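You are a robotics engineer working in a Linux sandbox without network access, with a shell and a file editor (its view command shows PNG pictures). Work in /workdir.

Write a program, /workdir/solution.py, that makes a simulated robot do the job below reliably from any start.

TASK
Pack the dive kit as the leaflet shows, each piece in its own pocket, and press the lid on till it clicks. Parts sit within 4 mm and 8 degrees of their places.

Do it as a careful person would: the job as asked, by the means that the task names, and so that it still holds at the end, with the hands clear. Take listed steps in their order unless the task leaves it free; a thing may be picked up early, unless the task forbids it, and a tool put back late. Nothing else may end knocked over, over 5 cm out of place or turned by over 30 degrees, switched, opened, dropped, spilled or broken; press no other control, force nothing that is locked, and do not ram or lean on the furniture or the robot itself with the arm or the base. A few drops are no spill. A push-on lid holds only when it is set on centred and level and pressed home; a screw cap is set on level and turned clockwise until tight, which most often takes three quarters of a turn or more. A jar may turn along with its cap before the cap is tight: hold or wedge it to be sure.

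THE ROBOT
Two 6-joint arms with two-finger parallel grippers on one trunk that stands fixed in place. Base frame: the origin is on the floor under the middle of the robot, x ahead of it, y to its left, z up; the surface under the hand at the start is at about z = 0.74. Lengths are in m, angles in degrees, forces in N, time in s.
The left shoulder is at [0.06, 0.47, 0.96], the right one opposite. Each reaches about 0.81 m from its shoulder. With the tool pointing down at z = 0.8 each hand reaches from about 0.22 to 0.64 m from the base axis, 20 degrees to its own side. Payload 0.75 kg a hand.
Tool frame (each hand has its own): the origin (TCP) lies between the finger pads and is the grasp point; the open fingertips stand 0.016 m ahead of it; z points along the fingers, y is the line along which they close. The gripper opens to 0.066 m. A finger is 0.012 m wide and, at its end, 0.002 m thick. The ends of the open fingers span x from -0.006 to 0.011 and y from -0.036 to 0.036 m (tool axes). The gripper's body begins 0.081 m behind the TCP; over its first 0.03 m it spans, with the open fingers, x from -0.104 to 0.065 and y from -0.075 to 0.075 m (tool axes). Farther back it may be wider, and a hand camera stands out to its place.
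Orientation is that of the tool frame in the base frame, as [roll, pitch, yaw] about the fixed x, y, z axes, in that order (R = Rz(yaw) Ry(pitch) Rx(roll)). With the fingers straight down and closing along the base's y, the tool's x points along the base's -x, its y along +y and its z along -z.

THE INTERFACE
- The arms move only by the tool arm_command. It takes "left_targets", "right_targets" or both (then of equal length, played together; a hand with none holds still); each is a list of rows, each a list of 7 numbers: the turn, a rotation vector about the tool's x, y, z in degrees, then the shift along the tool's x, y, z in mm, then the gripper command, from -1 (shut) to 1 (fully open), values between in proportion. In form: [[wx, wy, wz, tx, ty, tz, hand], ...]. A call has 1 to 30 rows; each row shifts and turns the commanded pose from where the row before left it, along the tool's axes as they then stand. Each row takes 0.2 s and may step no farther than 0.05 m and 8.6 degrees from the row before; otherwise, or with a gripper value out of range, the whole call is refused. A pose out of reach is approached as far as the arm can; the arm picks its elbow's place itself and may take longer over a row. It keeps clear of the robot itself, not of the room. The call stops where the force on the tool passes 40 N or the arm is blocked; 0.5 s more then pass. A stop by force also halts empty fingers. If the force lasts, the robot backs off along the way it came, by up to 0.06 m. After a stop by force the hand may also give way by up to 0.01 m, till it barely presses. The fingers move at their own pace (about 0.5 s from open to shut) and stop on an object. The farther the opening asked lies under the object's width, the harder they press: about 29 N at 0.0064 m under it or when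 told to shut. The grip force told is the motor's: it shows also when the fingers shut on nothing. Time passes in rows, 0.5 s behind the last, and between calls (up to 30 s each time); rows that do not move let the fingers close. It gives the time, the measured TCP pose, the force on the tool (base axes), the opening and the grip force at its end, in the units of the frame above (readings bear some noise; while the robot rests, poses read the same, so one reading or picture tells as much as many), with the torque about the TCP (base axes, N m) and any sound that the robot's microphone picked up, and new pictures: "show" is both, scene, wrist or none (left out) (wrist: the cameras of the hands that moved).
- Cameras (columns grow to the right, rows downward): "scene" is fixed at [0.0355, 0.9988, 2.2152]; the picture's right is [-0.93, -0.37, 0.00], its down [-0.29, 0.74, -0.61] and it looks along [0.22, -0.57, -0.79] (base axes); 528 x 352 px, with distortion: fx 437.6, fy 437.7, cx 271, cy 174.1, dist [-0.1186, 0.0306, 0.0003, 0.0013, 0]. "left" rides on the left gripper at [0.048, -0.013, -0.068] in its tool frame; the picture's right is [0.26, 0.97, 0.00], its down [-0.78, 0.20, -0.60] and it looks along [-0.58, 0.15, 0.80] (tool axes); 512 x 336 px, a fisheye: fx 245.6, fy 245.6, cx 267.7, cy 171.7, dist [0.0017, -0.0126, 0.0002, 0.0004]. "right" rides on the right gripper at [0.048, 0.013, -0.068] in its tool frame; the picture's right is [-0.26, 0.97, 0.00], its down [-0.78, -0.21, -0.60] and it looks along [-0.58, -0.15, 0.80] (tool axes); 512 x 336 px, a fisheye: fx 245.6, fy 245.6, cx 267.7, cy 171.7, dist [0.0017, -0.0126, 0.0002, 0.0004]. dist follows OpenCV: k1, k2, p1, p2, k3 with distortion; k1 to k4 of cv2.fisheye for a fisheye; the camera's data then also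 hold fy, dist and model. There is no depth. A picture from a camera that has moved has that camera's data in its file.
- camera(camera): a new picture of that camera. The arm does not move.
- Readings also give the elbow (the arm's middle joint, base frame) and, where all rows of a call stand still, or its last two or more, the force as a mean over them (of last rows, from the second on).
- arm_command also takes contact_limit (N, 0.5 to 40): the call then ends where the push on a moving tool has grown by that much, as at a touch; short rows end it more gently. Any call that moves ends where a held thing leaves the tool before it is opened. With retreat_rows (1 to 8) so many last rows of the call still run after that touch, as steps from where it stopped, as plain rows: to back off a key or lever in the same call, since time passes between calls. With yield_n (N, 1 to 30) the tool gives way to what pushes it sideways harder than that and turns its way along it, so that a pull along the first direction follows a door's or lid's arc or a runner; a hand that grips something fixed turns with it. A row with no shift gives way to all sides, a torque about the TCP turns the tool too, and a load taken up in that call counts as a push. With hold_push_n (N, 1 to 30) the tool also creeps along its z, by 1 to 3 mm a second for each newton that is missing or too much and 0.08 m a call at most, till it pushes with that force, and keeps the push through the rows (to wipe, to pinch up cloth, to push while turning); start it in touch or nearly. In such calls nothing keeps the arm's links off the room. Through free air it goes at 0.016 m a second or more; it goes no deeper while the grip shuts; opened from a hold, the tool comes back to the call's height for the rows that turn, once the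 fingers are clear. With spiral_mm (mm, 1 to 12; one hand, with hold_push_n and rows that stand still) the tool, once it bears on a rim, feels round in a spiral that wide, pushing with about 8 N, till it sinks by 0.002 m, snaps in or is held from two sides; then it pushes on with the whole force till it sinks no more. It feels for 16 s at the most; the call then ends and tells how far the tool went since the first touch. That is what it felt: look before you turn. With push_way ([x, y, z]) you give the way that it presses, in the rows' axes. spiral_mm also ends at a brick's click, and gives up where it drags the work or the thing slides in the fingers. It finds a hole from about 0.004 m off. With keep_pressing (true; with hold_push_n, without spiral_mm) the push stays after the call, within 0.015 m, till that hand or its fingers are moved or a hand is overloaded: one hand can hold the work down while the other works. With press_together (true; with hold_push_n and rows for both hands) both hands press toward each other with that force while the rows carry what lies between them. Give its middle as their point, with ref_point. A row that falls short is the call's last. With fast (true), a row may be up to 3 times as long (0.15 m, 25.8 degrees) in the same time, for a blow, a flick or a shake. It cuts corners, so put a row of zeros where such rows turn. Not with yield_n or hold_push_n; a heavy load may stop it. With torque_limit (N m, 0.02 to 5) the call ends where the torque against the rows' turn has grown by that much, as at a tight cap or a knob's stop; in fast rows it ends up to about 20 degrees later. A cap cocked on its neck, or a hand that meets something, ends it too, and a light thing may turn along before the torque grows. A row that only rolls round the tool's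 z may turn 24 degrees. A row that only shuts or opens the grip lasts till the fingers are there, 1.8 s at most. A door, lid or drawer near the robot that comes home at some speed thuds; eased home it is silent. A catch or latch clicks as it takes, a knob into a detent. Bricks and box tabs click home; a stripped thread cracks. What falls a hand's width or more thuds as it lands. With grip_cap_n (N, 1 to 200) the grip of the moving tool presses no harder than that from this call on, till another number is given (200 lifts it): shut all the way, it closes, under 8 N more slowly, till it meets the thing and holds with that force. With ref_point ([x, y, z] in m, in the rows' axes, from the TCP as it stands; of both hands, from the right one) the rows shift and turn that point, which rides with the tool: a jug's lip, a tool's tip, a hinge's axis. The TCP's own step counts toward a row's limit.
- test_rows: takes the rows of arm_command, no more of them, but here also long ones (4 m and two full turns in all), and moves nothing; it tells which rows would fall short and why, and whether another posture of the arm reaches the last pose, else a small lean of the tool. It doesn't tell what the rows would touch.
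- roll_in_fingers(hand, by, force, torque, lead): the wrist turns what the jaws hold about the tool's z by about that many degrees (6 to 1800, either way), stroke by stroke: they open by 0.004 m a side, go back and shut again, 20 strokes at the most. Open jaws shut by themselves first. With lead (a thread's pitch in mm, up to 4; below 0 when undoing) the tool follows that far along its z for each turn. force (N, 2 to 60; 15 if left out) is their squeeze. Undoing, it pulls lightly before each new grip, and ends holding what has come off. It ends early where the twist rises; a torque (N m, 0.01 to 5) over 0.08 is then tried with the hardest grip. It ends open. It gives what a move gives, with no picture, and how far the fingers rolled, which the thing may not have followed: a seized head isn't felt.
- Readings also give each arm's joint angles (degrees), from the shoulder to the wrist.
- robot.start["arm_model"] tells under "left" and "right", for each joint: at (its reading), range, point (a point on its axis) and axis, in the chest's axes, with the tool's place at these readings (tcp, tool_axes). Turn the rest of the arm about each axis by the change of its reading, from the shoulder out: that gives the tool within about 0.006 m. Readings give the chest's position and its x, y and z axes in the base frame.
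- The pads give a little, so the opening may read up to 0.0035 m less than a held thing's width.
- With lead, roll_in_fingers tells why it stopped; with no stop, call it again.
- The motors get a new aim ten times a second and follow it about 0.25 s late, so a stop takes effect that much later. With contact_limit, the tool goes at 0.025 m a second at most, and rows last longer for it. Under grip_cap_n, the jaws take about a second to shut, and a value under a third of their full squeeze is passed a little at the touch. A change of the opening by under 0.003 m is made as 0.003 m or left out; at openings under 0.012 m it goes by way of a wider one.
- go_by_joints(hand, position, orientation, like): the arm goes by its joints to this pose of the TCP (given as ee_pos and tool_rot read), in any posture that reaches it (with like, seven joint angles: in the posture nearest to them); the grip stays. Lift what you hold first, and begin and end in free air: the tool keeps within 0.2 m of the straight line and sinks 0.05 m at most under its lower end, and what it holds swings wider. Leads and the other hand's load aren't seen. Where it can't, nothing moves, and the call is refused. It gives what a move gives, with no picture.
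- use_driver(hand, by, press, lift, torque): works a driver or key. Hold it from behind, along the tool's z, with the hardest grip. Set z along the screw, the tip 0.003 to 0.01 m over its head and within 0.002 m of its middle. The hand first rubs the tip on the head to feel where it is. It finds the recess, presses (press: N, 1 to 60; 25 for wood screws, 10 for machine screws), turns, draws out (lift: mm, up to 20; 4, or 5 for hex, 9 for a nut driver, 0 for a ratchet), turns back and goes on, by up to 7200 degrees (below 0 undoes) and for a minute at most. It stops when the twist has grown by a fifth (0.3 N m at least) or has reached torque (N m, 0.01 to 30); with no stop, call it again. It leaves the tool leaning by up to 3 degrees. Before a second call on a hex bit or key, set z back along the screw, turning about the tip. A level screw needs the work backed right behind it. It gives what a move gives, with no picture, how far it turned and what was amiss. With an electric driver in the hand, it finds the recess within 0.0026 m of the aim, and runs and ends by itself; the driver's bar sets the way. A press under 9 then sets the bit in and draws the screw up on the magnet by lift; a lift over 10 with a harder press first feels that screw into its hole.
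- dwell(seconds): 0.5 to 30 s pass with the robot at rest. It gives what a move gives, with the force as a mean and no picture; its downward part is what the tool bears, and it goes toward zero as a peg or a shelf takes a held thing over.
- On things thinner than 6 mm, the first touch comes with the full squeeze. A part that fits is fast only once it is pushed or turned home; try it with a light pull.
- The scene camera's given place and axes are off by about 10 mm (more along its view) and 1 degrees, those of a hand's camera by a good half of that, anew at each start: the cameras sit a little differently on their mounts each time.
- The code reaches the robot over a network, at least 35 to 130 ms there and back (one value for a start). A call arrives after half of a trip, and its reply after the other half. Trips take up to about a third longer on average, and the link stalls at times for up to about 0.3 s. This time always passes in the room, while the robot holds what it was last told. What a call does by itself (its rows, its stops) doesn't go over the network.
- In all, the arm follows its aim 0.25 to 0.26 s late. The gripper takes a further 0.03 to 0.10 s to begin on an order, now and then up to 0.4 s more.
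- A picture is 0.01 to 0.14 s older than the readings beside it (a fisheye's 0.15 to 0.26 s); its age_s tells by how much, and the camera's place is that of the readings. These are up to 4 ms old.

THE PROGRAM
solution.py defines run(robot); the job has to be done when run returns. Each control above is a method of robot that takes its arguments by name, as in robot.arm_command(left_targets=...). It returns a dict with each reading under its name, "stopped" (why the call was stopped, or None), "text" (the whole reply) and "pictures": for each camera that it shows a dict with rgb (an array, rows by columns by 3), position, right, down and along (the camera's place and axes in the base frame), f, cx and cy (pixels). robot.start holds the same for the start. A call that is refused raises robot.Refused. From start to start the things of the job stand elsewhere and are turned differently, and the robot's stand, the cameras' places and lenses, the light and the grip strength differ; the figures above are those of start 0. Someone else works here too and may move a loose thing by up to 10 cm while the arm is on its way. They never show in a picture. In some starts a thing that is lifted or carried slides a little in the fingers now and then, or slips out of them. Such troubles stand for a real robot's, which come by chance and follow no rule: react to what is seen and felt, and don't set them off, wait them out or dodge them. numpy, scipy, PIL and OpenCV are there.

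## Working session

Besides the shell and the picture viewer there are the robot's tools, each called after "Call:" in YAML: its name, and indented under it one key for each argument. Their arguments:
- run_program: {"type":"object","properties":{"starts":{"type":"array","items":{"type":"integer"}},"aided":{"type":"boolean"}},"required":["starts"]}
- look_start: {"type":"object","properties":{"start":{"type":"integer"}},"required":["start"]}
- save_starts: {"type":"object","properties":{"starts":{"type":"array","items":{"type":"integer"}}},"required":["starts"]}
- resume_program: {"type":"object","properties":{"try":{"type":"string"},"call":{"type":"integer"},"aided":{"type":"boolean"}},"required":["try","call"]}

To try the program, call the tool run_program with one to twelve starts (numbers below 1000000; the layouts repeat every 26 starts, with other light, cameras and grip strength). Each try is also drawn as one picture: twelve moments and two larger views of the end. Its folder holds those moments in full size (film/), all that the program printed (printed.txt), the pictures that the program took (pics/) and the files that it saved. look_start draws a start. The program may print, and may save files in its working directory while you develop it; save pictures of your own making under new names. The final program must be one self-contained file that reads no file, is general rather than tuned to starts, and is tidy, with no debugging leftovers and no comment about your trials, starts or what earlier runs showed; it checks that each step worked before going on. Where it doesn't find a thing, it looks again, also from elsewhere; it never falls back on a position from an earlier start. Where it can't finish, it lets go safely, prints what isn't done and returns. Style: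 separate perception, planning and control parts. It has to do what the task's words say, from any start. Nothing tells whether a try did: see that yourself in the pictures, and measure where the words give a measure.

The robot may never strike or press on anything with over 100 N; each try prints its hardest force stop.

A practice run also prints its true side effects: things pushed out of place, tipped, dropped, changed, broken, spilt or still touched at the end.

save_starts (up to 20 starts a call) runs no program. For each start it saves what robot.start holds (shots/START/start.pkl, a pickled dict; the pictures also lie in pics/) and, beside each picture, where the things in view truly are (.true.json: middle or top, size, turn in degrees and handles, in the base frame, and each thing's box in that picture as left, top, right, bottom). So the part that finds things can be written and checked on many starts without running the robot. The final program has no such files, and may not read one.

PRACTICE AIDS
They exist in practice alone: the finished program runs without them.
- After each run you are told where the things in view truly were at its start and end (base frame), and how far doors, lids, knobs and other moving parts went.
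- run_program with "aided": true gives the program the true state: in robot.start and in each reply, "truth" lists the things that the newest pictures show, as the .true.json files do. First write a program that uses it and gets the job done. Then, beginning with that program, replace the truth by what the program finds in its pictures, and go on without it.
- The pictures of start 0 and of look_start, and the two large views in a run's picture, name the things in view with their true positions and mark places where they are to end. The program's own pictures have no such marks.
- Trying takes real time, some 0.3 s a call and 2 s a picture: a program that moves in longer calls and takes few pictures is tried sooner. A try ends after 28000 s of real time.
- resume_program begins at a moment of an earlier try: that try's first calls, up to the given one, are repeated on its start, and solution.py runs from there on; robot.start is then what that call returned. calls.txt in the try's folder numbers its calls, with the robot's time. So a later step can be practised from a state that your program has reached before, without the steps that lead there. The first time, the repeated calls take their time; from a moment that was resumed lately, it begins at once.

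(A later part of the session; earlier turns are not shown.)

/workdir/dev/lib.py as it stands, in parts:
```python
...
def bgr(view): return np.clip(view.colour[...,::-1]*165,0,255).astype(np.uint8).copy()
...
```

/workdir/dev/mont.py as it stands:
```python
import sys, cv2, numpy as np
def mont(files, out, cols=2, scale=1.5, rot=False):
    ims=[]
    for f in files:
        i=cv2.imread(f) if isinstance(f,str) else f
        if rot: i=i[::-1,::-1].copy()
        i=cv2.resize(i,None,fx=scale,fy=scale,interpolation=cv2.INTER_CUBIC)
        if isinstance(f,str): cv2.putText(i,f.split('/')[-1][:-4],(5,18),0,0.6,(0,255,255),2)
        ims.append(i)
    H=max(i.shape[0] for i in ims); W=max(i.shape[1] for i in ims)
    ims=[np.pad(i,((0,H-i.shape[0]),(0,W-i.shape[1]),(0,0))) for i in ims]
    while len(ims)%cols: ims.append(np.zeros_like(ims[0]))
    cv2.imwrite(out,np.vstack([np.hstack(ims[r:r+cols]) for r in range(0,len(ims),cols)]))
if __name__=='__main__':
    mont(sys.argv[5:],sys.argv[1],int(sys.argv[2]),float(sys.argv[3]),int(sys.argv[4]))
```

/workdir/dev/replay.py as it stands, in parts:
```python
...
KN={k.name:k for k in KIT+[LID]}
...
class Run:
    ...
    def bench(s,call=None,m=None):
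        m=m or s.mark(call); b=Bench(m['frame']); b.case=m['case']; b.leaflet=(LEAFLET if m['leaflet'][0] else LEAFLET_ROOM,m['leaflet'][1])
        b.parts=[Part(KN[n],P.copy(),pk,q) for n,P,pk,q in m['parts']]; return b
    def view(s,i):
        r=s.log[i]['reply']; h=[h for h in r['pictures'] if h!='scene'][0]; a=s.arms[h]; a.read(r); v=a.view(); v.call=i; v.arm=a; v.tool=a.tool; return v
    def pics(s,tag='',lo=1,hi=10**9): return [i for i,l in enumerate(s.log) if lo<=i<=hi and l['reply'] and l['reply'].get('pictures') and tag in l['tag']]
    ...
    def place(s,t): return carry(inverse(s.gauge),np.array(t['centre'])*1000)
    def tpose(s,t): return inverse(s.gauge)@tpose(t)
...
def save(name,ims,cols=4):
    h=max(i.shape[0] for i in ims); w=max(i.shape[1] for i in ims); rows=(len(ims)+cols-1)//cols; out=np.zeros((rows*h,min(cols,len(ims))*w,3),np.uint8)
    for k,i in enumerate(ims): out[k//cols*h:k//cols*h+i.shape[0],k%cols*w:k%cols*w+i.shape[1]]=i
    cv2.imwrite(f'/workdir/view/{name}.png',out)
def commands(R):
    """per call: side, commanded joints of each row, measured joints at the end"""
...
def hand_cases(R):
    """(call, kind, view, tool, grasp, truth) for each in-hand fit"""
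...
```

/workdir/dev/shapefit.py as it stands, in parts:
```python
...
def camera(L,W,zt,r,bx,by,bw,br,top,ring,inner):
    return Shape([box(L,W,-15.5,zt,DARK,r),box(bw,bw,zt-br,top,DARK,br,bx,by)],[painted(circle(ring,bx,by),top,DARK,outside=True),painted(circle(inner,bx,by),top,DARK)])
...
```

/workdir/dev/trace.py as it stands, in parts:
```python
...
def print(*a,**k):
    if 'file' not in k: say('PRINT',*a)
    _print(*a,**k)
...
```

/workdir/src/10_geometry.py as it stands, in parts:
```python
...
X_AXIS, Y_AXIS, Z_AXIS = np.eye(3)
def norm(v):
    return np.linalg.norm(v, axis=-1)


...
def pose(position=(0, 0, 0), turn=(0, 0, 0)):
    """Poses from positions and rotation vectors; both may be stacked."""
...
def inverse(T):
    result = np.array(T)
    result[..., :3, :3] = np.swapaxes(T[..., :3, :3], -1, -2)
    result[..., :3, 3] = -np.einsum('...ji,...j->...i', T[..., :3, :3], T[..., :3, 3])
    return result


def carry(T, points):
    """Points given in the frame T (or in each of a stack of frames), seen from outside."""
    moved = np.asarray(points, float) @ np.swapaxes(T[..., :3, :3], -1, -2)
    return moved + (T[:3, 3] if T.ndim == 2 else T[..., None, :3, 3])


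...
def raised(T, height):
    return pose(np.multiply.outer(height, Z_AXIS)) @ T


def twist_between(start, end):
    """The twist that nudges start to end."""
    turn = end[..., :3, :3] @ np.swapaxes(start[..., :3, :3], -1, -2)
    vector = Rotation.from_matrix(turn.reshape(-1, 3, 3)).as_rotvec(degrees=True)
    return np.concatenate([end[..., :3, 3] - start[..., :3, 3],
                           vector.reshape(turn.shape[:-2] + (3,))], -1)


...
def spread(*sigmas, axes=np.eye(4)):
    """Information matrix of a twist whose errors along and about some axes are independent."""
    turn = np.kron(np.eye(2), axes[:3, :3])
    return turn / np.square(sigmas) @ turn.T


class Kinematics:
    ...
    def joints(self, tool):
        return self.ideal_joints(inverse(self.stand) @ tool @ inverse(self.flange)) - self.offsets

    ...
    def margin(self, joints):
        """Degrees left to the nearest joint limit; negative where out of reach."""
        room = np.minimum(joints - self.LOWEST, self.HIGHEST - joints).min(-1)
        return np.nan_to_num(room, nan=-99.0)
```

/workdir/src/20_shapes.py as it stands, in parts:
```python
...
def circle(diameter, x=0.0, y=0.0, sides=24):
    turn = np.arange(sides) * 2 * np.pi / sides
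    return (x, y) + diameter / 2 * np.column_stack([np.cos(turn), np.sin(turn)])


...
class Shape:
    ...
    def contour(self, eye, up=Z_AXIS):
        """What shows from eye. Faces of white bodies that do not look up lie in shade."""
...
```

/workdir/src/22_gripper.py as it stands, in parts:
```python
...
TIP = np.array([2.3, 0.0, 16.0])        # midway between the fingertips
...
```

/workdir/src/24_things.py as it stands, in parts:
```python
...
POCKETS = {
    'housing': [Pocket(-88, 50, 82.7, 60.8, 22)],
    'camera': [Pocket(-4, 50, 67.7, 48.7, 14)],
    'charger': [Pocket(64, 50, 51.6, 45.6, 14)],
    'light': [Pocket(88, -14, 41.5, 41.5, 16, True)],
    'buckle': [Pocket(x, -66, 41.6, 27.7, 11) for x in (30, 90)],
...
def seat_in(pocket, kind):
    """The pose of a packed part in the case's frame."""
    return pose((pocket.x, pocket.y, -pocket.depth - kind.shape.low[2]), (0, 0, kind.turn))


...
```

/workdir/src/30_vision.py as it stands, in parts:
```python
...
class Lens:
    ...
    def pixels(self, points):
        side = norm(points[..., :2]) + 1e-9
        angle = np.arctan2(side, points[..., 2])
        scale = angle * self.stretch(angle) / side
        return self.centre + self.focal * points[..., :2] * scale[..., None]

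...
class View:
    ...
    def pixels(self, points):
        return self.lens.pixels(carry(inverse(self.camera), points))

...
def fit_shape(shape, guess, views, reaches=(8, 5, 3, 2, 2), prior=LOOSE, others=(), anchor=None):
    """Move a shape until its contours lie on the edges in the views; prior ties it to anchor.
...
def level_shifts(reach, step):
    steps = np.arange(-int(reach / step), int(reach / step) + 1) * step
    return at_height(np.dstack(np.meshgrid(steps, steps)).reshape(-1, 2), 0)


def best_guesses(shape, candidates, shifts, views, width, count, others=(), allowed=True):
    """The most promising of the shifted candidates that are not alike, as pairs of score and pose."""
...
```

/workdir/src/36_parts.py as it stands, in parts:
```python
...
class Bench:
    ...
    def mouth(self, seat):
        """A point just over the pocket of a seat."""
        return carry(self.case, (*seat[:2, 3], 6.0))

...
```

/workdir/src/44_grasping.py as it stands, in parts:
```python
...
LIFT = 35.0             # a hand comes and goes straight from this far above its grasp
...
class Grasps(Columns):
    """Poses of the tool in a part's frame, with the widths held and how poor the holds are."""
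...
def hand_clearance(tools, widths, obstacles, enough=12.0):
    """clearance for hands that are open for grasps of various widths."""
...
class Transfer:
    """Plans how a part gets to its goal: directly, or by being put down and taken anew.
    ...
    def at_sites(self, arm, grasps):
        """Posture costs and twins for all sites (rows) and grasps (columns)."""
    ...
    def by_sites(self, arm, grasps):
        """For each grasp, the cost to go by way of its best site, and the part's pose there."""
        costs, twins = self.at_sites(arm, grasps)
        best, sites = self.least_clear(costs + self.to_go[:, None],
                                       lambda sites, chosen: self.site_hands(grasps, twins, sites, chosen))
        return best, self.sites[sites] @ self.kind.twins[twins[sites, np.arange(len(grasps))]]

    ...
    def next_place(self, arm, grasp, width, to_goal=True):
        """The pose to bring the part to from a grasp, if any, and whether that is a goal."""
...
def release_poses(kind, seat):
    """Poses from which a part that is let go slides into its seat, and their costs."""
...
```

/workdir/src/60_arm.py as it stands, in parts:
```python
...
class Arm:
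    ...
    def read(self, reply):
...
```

```bash
cd /workdir/dev; cat > w2.py <<'EOF'
from replay import *
np.set_printoptions(suppress=True,precision=1,linewidth=200)
R=Run('023_start6')
for i in R.pics(lo=625,hi=672):
    for t in R.log[i]['reply']['truth']:
        if 'screw' in t['name']: print(i,{k:v for k,v in t.items() if k not in('name','box')})
C=commands(R)
ims=[]
for i in (632,660,661,662,663):
    if i in R.pics():
        v=R.view(i); rgb=R.log[i]['reply']['pictures']['right']['rgb']; b=R.bench(i); c=v.pixels(b.mouth(seat_in(POCKETS['screw'][1],KN['screw']))).astype(int)
        crop=cv2.getRectSubPix(np.ascontiguousarray(rgb[...,::-1]),(160,160),(float(c[0]),float(c[1])))
        ims.append(cv2.resize(np.clip(crop*1.5,0,255).astype(np.uint8),None,fx=3,fy=3,interpolation=cv2.INTER_CUBIC))
save('w2',ims,3)
EOF
python w2.py
```

```text
629 {'centre': [0.409, -0.19, 0.761], 'size': [0.025, 0.025, 0.045], 'yaw': -112.0, 'tilt': 90, 'foot_top_z': [0.748, 0.773]}
629 {'centre': [0.577, -0.088, 0.783], 'size': [0.025, 0.025, 0.045], 'yaw': 164.0, 'tilt': 1, 'foot_top_z': [0.761, 0.806]}
630 {'centre': [0.41, -0.188, 0.798], 'size': [0.025, 0.025, 0.045], 'yaw': -111.0, 'tilt': 90, 'foot_top_z': [0.785, 0.81]}
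630 {'centre': [0.577, -0.088, 0.783], 'size': [0.025, 0.025, 0.045], 'yaw': 164.0, 'tilt': 1, 'foot_top_z': [0.761, 0.806]}
631 {'centre': [0.541, -0.089, 0.819], 'size': [0.025, 0.025, 0.045], 'yaw': 166.0, 'tilt': 1, 'foot_top_z': [0.797, 0.842]}
631 {'centre': [0.577, -0.088, 0.783], 'size': [0.025, 0.025, 0.045], 'yaw': 164.0, 'tilt': 1, 'foot_top_z': [0.761, 0.806]}
660 {'centre': [0.539, -0.087, 0.783], 'size': [0.025, 0.025, 0.045], 'yaw': 166.0, 'tilt': 8, 'foot_top_z': [0.759, 0.808]}
660 {'centre': [0.577, -0.089, 0.783], 'size': [0.025, 0.025, 0.045], 'yaw': 164.0, 'tilt': 0, 'foot_top_z': [0.761, 0.806]}
661 {'centre': [0.539, -0.087, 0.783], 'size': [0.025, 0.025, 0.045], 'yaw': 166.0, 'tilt': 8, 'foot_top_z': [0.759, 0.808]}
661 {'centre': [0.577, -0.089, 0.783], 'size': [0.025, 0.025, 0.045], 'yaw': 164.0, 'tilt': 0, 'foot_top_z': [0.761, 0.806]}
662 {'centre': [0.539, -0.087, 0.783], 'size': [0.025, 0.025, 0.045], 'yaw': 166.0, 'tilt': 8, 'foot_top_z': [0.759, 0.808]}
662 {'centre': [0.577, -0.089, 0.783], 'size': [0.025, 0.025, 0.045], 'yaw': 164.0, 'tilt': 0, 'foot_top_z': [0.761, 0.806]}
663 {'centre': [0.539, -0.087, 0.783], 'size': [0.025, 0.025, 0.045], 'yaw': 166.0, 'tilt': 8, 'foot_top_z': [0.759, 0.808]}
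663 {'centre': [0.577, -0.089, 0.783], 'size': [0.025, 0.025, 0.045], 'yaw': 164.0, 'tilt': 0, 'foot_top_z': [0.761, 0.806]}
664 {'centre': [0.539, -0.087, 0.783], 'size': [0.025, 0.025, 0.045], 'yaw': 166.0, 'tilt': 8, 'foot_top_z': [0.759, 0.808]}
664 {'centre': [0.577, -0.089, 0.783], 'size': [0.025, 0.025, 0.045], 'yaw': 164.0, 'tilt': 0, 'foot_top_z': [0.761, 0.806]}
665 {'centre': [0.539, -0.087, 0.783], 'size': [0.025, 0.025, 0.045], 'yaw': 166.0, 'tilt': 8, 'foot_top_z': [0.759, 0.808]}
665 {'centre': [0.577, -0.089, 0.783], 'size': [0.025, 0.025, 0.045], 'yaw': 164.0, 'tilt': 0, 'foot_top_z': [0.761, 0.806]}
666 {'centre': [0.539, -0.087, 0.783], 'size': [0.025, 0.025, 0.045], 'yaw': 166.0, 'tilt': 8, 'foot_top_z': [0.759, 0.808]}
666 {'centre': [0.577, -0.089, 0.783], 'size': [0.025, 0.025, 0.045], 'yaw': 164.0, 'tilt': 0, 'foot_top_z': [0.761, 0.806]}
667 {'centre': [0.539, -0.087, 0.783], 'size': [0.025, 0.025, 0.045], 'yaw': 166.0, 'tilt': 8, 'foot_top_z': [0.759, 0.808]}
667 {'centre': [0.577, -0.089, 0.783], 'size': [0.025, 0.025, 0.045], 'yaw': 164.0, 'tilt': 0, 'foot_top_z': [0.761, 0.806]}
668 {'centre': [0.539, -0.087, 0.783], 'size': [0.025, 0.025, 0.045], 'yaw': 166.0, 'tilt': 8, 'foot_top_z': [0.759, 0.808]}
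668 {'centre': [0.577, -0.089, 0.783], 'size': [0.025, 0.025, 0.045], 'yaw': 164.0, 'tilt': 0, 'foot_top_z': [0.761, 0.806]}
669 {'centre': [0.539, -0.087, 0.783], 'size': [0.025, 0.025, 0.045], 'yaw': 166.0, 'tilt': 8, 'foot_top_z': [0.759, 0.808]}
669 {'centre': [0.577, -0.089, 0.783], 'size': [0.025, 0.025, 0.045], 'yaw': 164.0, 'tilt': 0, 'foot_top_z': [0.761, 0.806]}
671 {'centre': [0.539, -0.087, 0.783], 'size': [0.025, 0.025, 0.045], 'yaw': 166.0, 'tilt': 8, 'foot_top_z': [0.759, 0.808]}
671 {'centre': [0.577, -0.089, 0.783], 'size': [0.025, 0.025, 0.045], 'yaw': 164.0, 'tilt': 0, 'foot_top_z': [0.761, 0.806]}
```

View /workdir/view/w2.png

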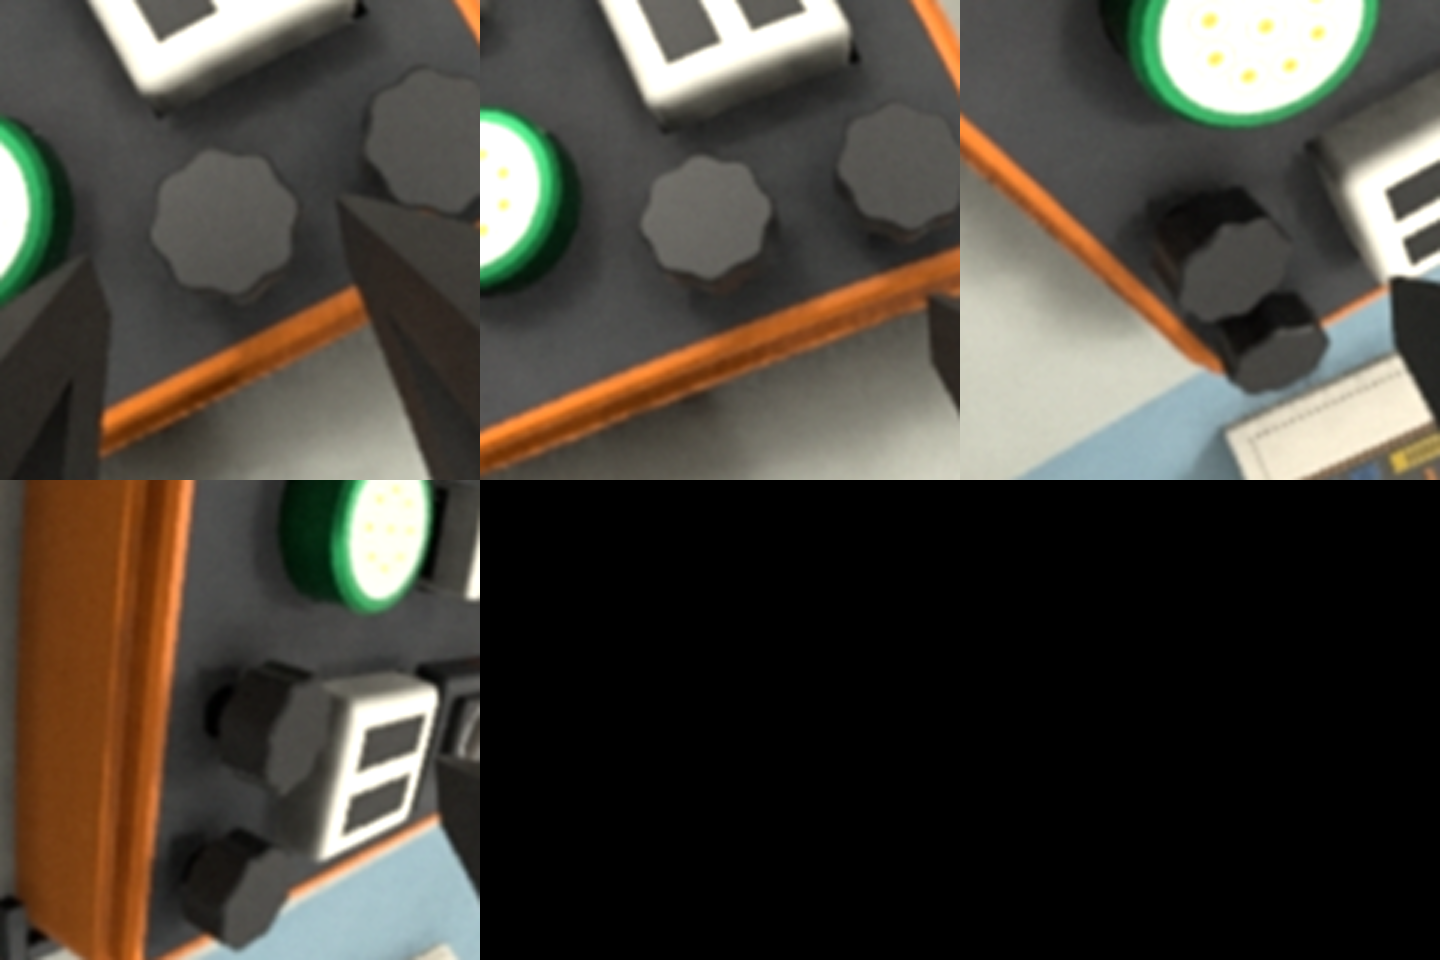

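```bash
cd /workdir/dev; cat u11.py; cat lib.py | head -60; cat > w3.py <<'EOF'
from replay import *
from lib import draw,bgr
np.set_printoptions(suppress=True,precision=1,linewidth=200)
R=Run('023_start2')
H=[h for h in hand_cases(R) if 120<h[0]<131]
ims=[]
for call,k,v,tool,grasp,t in H:
    bel=tool@inverse(grasp); P=R.tpose(t)
    st=fit_shape(k.shape,bel,[v],(5,4,3,2,2),spread(0.8,0.5,0.6,1,1.2,1,axes=tool))
    print(call,'believed err',bel[:3,3]-R.place(t),'steady',round(st.quality,2),st.pose[:3,3]-R.place(t),t['tilt'])
    if call==124:
        prior=spread(5,0.6,5,1.5,8,1.5,axes=tool)
        swings = tool @ pose(TIP, np.outer(np.arange(-48, 49, 6), Y_AXIS)) @ pose(-TIP) @ inverse(grasp)
        slides = level_shifts(16, 2)[:, (0, 2, 1)] @ tool[:3, :3].T
        for s,g in [(0,bel)]+best_guesses(k.shape,swings,slides,[v],2,8):
            f=fit_shape(k.shape,g,[v],prior=prior); print('   %.2f -> q%.2f sh%.2f'%(s,f.quality,f.shown),twist_between(inverse(grasp),inverse(tool)@f.pose),f.pose[:3,3]-R.place(t))
    im=bgr(v) if False else np.ascontiguousarray(R.log[v.call]['reply']['pictures']['right']['rgb'][...,::-1])
    im=cv2.resize(np.clip(im*1.5,0,255).astype(np.uint8),None,fx=2,fy=2)
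    c=k.shape.contour(carry(inverse(st.pose),v.camera[:3,3]),st.pose[2,:3])
    for p,ce in zip(v.pixels(carry(st.pose,c.point)),c.certain): cv2.circle(im,tuple(int(x) for x in p*2+0.5),1,(0,255,0) if ce else (0,200,255),-1)
    ims.append(im[:560,200:900])
save('w3',ims,2)
EOF
python w3.py
```

```text
from replay import *
R=Run('017'); C=hand_cases(R); D={c[0]:c for c in C}
G={}
prev=None
for c,k,v,tool,g,t in C:
    key=(k.name,R.pics('pick',hi=c)[-1]); G.setdefault(key,[]).append((c,k,v,tool,g,t))
import inspect,lib
src=inspect.getsource(edges_have_left).replace('    return (telling &','    LAST.append((int((telling&~stayed).sum()),int((telling&stayed).sum())))\n    return (telling &')
lib.LAST=LAST=[]
exec(src,lib.__dict__)
n=0
for key,L in G.items():
    # the grasp as taken: the first one of the hold
    for (c,k,v,tool,g,t),(c2,_,v2,_,_,_) in itertools.permutations(L[:4],2):
        LAST.clear(); f,s=fit_in_hand(k.shape,v,tool,GR(c) if 0 else L[0][4],v2); n+=1
        if LAST: print(c,'ref',c2,k.name,'q%.2f'%f.quality,'SLID' if s else 'vetoed',LAST)
print(n)
for a,b in ((549,638),(638,549),(268,298),(298,268),(271,301),(735,822),(1283,687)):
    if a in D and b in D:
        c,k,v,tool,g,t=D[a]; LAST.clear(); f,s=fit_in_hand(k.shape,v,tool,D[b][4],D[b][2]); print(a,b,k.name,s,LAST,'q%.2f'%f.quality,np.array(gap(g,D[b][4])),np.array(gap(f.pose,tool@inverse(g))))
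"""dev helper: exec all src modules into this namespace"""
import glob, pickle, sys, os, time
for _f in sorted(glob.glob('/workdir/src/*.py')):
    exec(compile(open(_f).read(), _f, 'exec'), globals())
np.set_printoptions(suppress=True, precision=2, linewidth=170)
sys.path.insert(0,'/workdir/dev')
from mont import mont
def read_pose(r,h):
    T=pose(np.array(r[h+'_ee_pos'])*1000); T[:3,:3]=Rotation.from_euler('xyz',r[h+'_tool_rot'],degrees=True).as_matrix(); return T
def pic_pose(p):
    T=pose(np.array(p['position'])*1000); T[:3,:3]=Rotation.from_matrix(np.array([p['right'],p['down'],p['along']]).T).as_matrix(); return T
NOM={'right':pose((47.8,12.7,-68.3)),'left':pose((47.8,-12.7,-68.3))}
NOM['right'][:3,:3]=Rotation.from_matrix([[-.2563,-.7758,-.5766],[.9666,-.2057,-.1528],[0,-.5965,.8026]]).as_matrix()
NOM['left'][:3,:3]=Rotation.from_matrix([[.2559,-.7757,-.5769],[.9667,.2055,.1525],[0,-.5967,.8024]]).as_matrix()
def bgr(view): return np.clip(view.colour[...,::-1]*165,0,255).astype(np.uint8).copy()
def visible_contour(view, shape, placed, others=()):
    contour = shape.contour(carry(inverse(placed), view.camera[:3, 3]),placed[2,:3]); points = carry(placed, contour.point)
    return contour[view.usable(view.pixels(points)) & ~hidden(view, points, others)]
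def draw(view,items,sc=2,crop=None,others=(),reach=2):
    """items: (shape,pose). green = matched, red = not"""
    im=bgr(view); im[~view.clear]=im[~view.clear]*0.7+[30,0,30]
    im=cv2.resize(im,None,fx=sc,fy=sc,interpolation=cv2.INTER_CUBIC); U=[]
    for sh,P in items:
        c=visible_contour(view,sh,P,others); m=match_edges(view,sh,P,reach,others); r=m.residuals(view,P)[0]
        good={tuple(p.round(3)) for p,e,w in zip(m.point,r,m.weight) if abs(e)<1 and w>0.15}
        for p,u,ce in zip(c.point,view.pixels(carry(P,c.point)),c.certain):
            U.append(u); cv2.circle(im,tuple((((u+0.5)*sc-0.5)*8).round().astype(int)),6,((0,255,0) if ce else (255,255,0)) if tuple(p.round(3)) in good else ((0,0,255) if ce else (255,0,255)),-1,cv2.LINE_AA,3)
    if crop:
        cc=(np.min(U,0)+np.max(U,0))/2 if U else np.array([256,168]); im=cv2.getRectSubPix(im,(int(crop*sc),int(crop*sc)),tuple((cc*sc).round().astype(float)))
    return im
def shape_residual(view,shape,P,rays,others=()):
    """signed px distance of measured rays (camera frame; with tangent sign) from the nearest model contour"""
    c=shape.contour(carry(inverse(P),view.camera[:3,3])); S=inverse(view.camera)@P
    d=unit(carry(S,c.point)); o=c.outward@S[:3,:3].T
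    k=(rays[0]@d.T-2e-4*(1-np.abs(rays[1]@o.T))).argmax(1)
    return dot(rays[0]-d[k],o[k])*view.lens.focal[0]
def measured_rays(view,shape,P,reach,others=(),minw=0.15):
    m=match_edges(view,shape,P,reach,others); d=unit(carry(inverse(view.camera)@P,m.point)); k=m.weight>minw
    return (unit(d-m.plane*dot(d,m.plane)[:,None])[k],m.plane[k],m.weight[k])
122 believed err [-0.8 -0.9  0.6] steady 0.75 [-0.5 -0.8  0.8] 11
124 believed err [-2.8 -0.6 -6.6] steady 0.2 [-2.5  0.  -5.2] 7
   0.00 -> q0.33 sh0.89 [-0.8 -0.4 -4.3  0.1 -5.8 -1.9] [-2.9 -3.1 -3. ]
   0.54 -> q0.53 sh0.87 [-0.6  0.  -5.2  0.3 13.2 -0.3] [-3.3 -3.8 -2.5]
   0.49 -> q0.64 sh0.89 [ 7.2 -0.6  2.3 -1.4 33.2 -1. ] [ -1.5  -4.2 -13.2]
   0.49 -> q0.56 sh0.84 [-2.1 -0.6 -3.8 -1.4 10.4 -0.9] [-2.6 -1.9 -2.4]
   0.48 -> q0.68 sh0.82 [-3.8 -0.8 -5.1 -2.2  5.3 -1.1] [-2.7 -1.5 -0.3]
   0.47 -> q0.61 sh0.89 [ 7.5 -0.4  1.6 -0.6 33.  -0.9] [ -1.8  -4.9 -12.9]
   0.38 -> q0.81 sh0.85 [-5.7 -1.9 -4.5 -1.  -0.4 -1.2] [-1.6  0.2  0.7]
   0.34 -> q0.48 sh0.88 [ 5.2 -0.5  2.  -1.1 37.3 -1. ] [ -1.7  -3.  -11.6]
   0.33 -> q0.48 sh0.92 [-11.7   0.1  11.1   0.6  -9.8  -0.3] [-2.5 15.5 -6.3]
127 believed err [-6.2  4.1 -3.6] steady 0.05 [-5.5  4.4 -3.5] 57
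130 believed err [-0.6 -2.   0.4] steady 0.89 [-0.2 -0.1  0.6] 7
```

View /workdir/view/w3.png

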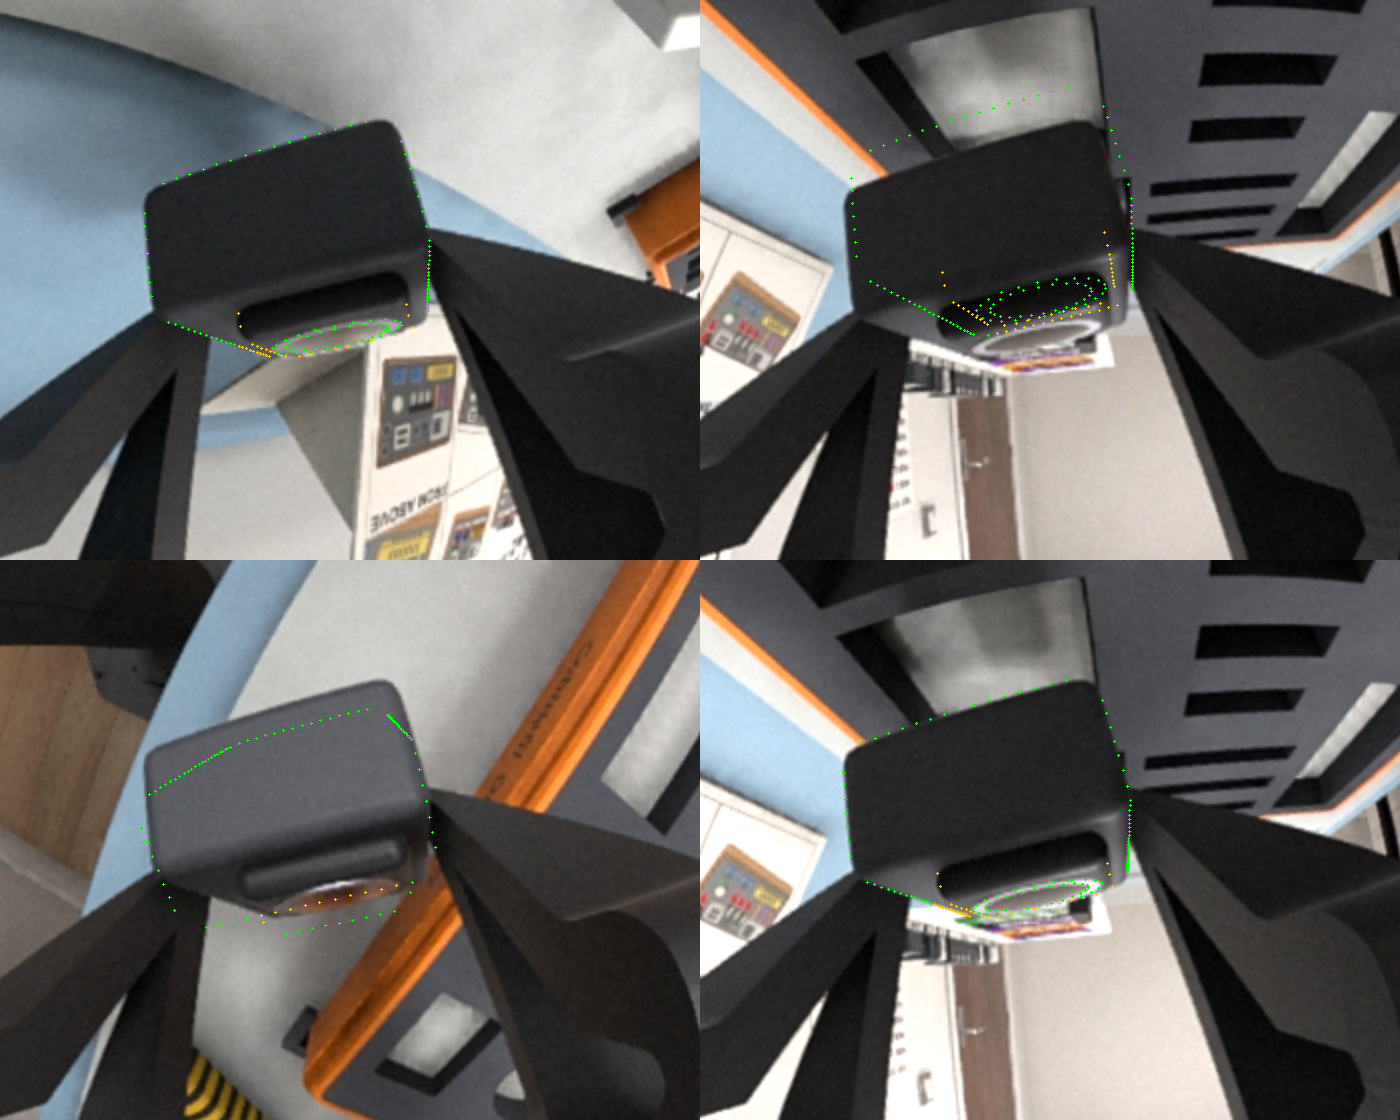

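```bash
cd /workdir/dev; cat > w4.py <<'EOF'
from replay import *
np.set_printoptions(suppress=True,precision=1,linewidth=200)
for run in ('023_start0','023_start2','023_start4','023_start6','023_start8'):
    R=Run(run); D=[]
    for i,l in enumerate(R.log):
        if l['name']=='go_by_joints' and l['reply'] and R.log[i-1]['reply'].get('pictures') and i>10:
            h=l['kw']['hand']; a=R.arms[h]; a.read(R.log[i-1]['reply']); T0=a.tool; q0=a.joints; a.read(l['reply']); d=twist_between(T0,a.tool); D.append(norm(d[:3]))
            if D[-1]>2.5: print('  ',i,d,a.joints-q0,'dt %.1f'%(l['reply']['clock']-R.log[i-1]['reply']['clock']),'q',q0)
    print(run,len(D),np.quantile(D,[.25,.5,.75,.9,1]))
EOF
python w4.py
```

```text
   62 [-1.9 -1.3 -1.2 -0.2  0.3  0.2] [-0.   0.   0.3 -0.1  0.1 -0.1] dt 0.8 q [ 26.6  32.7 100.9  47.1  58.9  58.2]
   120 [-0.7 -0.8 -3.4 -0.3  0.2  0. ] [ 0.   0.4  0.  -0.1 -0.   0.1] dt 0.9 q [ 51.   31.2  95.8 -14.2  59.  105.8]
023_start0 46 [0.3 0.7 1.5 1.8 3.5]
   124 [-1.7 -0.9 -7.1 -0.3  0.5  0.1] [ 0.   0.4  0.4  0.2 -0.1 -0.3] dt 0.8 q [ 36.   61.4  41.3  42.3  49.3 -75.2]
   127 [-0.  -0.7 -3.2 -0.3  0.3 -0. ] [-0.1  0.4 -0.2  0.1  0.1 -0. ] dt 0.8 q [52.6 48.3 57.1 11.8 73.  96.2]
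   191 [-0.6 -0.5 -3.8 -0.3  0.3  0. ] [ 0.   0.4 -0.  -0.   0.   0. ] dt 0.8 q [43.9 49.3 54.3 -0.  64.1  0. ]
   391 [-0.9  0.4 -2.4  0.1  0.2 -0.2] [ 0.   0.1  0.3  0.  -0.2 -0.2] dt 0.7 q [  40.6   49.8   52.7   -6.4   78.1 -140.9]
   553 [-0.2 -0.2 -4.9 -0.3  0.2  0. ] [ 0.   0.6 -0.3 -0.   0.1 -0. ] dt 0.8 q [  55.8   53.1   52.3  -28.5   59.1 -111.5]
   585 [-1.  -0.6 -2.7 -0.2  0.4  0. ] [-0.   0.4 -0.  -0.   0.   0. ] dt 0.7 q [  28.4   41.1   93.9   50.    70.6 -133.6]
023_start2 46 [0.4 0.7 1.8 2.8 7.4]
   264 [-0.6 -0.6 -2.5 -0.3  0.3 -0. ] [-0.   0.3 -0.   0.   0.1  0. ] dt 0.8 q [  44.5   49.6   53.5   -2.2   67.  -145.6]
   320 [ 0.6  0.6 -3.5 -0.2  0.2  0.1] [ 0.   0.6 -0.4 -0.   0.1 -0. ] dt 0.9 q [ 40.1  36.6  79.4  22.3  50.3 122.9]
   363 [-0.3 -0.8 -2.4 -0.1  0.2 -0.2] [-0.   0.3  0.1  0.5 -0.  -0.4] dt 0.9 q [  37.5   22.2  123.2   92.2   21.6 -115.8]
   394 [-1.1 -0.5 -4.2 -0.3  0.4 -0. ] [ 0.   0.5  0.  -0.   0.   0. ] dt 0.9 q [29.1 38.  76.5  4.4 63.3 31.5]
   403 [ 0.2  2.7 -1.3  0.1 -0.1 -0. ] [ 0.2  0.5 -0.8 -0.   0.1  0.2] dt 0.9 q [ 56.   47.3  59.7   3.2  71.3 148.9]
   416 [ 2.8  0.3 -0.9 -0.3 -0.2 -0. ] [-0.2  0.1  0.  -0.  -0.4 -0.3] dt 0.9 q [ 56.   50.5  53.2   4.5  77.9 -32.1]
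   511 [-0.6 -0.4 -3.1 -0.2  0.1  0.1] [ 0.   0.2  0.2  0.  -0.  -0.1] dt 0.8 q [ 40.9  62.3  39.7  52.   50.2 -69.1]
   540 [-0.9 -0.5 -3.2 -0.1  0.2  0.1] [-0.   0.1  0.4  0.2 -0.2 -0.3] dt 0.8 q [ 40.2  56.1  49.5  41.1  50.2 115.3]
   563 [-1.  -0.  -3.2 -0.1  0.4  0. ] [ 0.   0.4 -0.  -0.   0.  -0. ] dt 0.9 q [11.2 52.8 56.3 10.5 98.5 12.7]
023_start4 47 [0.3 0.7 2.2 3.1 4.4]
   63 [ 0.8  2.5  1.   0.3 -0.2 -0. ] [ 0.   0.3 -0.7 -0.   0.1 -0. ] dt 0.8 q [ 73.2  51.2  66.9 -49.9  61.4 -85. ]
   197 [-0.3  0.2 -2.7 -0.2  0.1 -0.1] [ 0.1  0.3 -0.1 -0.1 -0.   0.2] dt 0.8 q [ 45.2  49.3  55.5  17.4  63.  -54.6]
   233 [-0.6 -0.7 -2.4 -0.1  0.1 -0.1] [-0.   0.   0.4 -0.  -0.3  0.1] dt 0.8 q [ 46.2  49.5  52.7   0.4  78.7 132.8]
   379 [-0.7  0.2 -2.4  0.1  0.2  0. ] [ 0.   0.2  0.1  0.1 -0.1  0. ] dt 0.8 q [  41.7   46.8   58.7   -7.9   72.  -134.4]
   403 [-0.9 -0.2 -2.6 -0.1  0.2  0. ] [ 0.   0.2  0.2  0.  -0.1  0. ] dt 0.8 q [32.4 43.2 67.7  1.1 69.6 28.5]
   678 [-2.1  0.5 -1.7  0.1  0.3 -0.1] [ 0.  -0.   0.4  0.  -0.  -0.1] dt 0.8 q [  18.9   21.   107.1  -13.8   30.3 -151.8]
023_start6 41 [0.3 0.8 1.7 2.6 2.8]
   301 [-0.1  0.2 -3.  -0.1  0.1  0. ] [ 0.   0.4 -0.2  0.  -0.1 -0. ] dt 0.8 q [  66.4   63.2   34.5  -36.1   68.4 -112.2]
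   320 [-1.2 -0.3 -2.3 -0.1  0.2 -0.1] [ 0.   0.1  0.4  0.  -0.2  0. ] dt 0.8 q [26.8 49.5 61.   9.7 93.5 19.4]
   426 [-0.4 -1.2 -3.2 -0.4  0.3  0.4] [-0.   0.3  0.  -0.1  0.1 -0.4] dt 0.8 q [  49.1   49.7   53.2   -2.8   74.7 -136.4]
023_start8 34 [0.2 0.7 1.5 2.3 3.4]
```

```bash
cd /workdir/dev; cat > w5.py <<'EOF'
from replay import *
np.set_printoptions(suppress=True,precision=1,linewidth=200)
R=Run('023_start4')
for call in (153,176):
    m=[m for m in R.marks if m['call']==call and m['label']=='hand'][0]; b=R.bench(m=m); part=b.parts[m['hold'][0]]; g=m['hold'][1]; a=R.arms['right']
    seat=seat_in(POCKETS['camera'][0],part.kind)
    tr=Transfer(part,*release_poses(part.kind,b.case@seat),list(R.arms.values()),b)
    tools=tr.goals@g; q=a.kinematics.joints(tools); mg=a.kinematics.margin(q); up=a.kinematics.margin(a.kinematics.joints(raised(tools,LIFT)))
    room=hand_clearance(tools,np.full(len(tools),m['hold'][2]),tr.obstacles)
    print(call,carry(g,TIP)); print(' margin',mg); print(' up',up); print(' room',room)
    held=Grasps(g[None],np.array([m['hold'][2]]),np.zeros(1),np.zeros((1,3)))
    c,_=tr.at_sites(a,held); print(' sites',np.isfinite(c).sum(),np.isfinite(c[:,0]+tr.to_go).sum(),np.isfinite(tr.to_go).sum(),tr.by_sites(a,held)[0])
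    t=time.time(); print(tr.next_place(a,g,m['hold'][2])[1],time.time()-t,tr.widenings)
EOF
python w5.py
```

```text
153 [16.2  0.   0.4]
 margin [  0.8  -6.4   4.9 -99.    7.3 -99.    9.3   1.1  -6.    5.2 -99.    7.6 -99.    9.6   1.4  -5.6   5.5 -99.    7.9 -99.   10. ]
 up [  4.2  -3.1   8.3 -99.   10.8 -99.   12.8   4.4  -3.    8.6 -99.   11.  -99.   13.1   4.6  -2.9   8.8 -99.   11.3 -99.   13.4]
 room [-1.6 -2.2 -2.2 -2.7 -2.7 -3.2 -3.2  1.4  0.8  0.8  0.3  0.3 -0.2 -0.2  4.4  3.8  3.8  3.3  3.3  2.8  2.8]
 sites 106 104 289 [inf]
False 22.980637311935425 4
176 [16.2 -0.   0.9]
 margin [  1.2  -5.    5.2 -99.    7.5 -99.    9.5   1.6  -4.6   5.5 -99.    7.9 -99.    9.8   1.9  -4.2   5.8 -99.    8.2 -99.   10.2]
 up [  4.7  -1.6   8.6 -99.   11.  -99.   13.1   4.9  -1.4   8.9 -99.   11.3 -99.   13.3   5.2  -1.2   9.2 -99.   11.6 -99.   13.6]
 room [-1.2 -1.7 -1.8 -2.2 -2.3 -2.7 -2.8  1.8  1.3  1.2  0.8  0.7  0.3  0.2  4.8  4.3  4.2  3.8  3.7  3.3  3.2]
 sites 107 105 289 [inf]
True 0.012032032012939453 0
```

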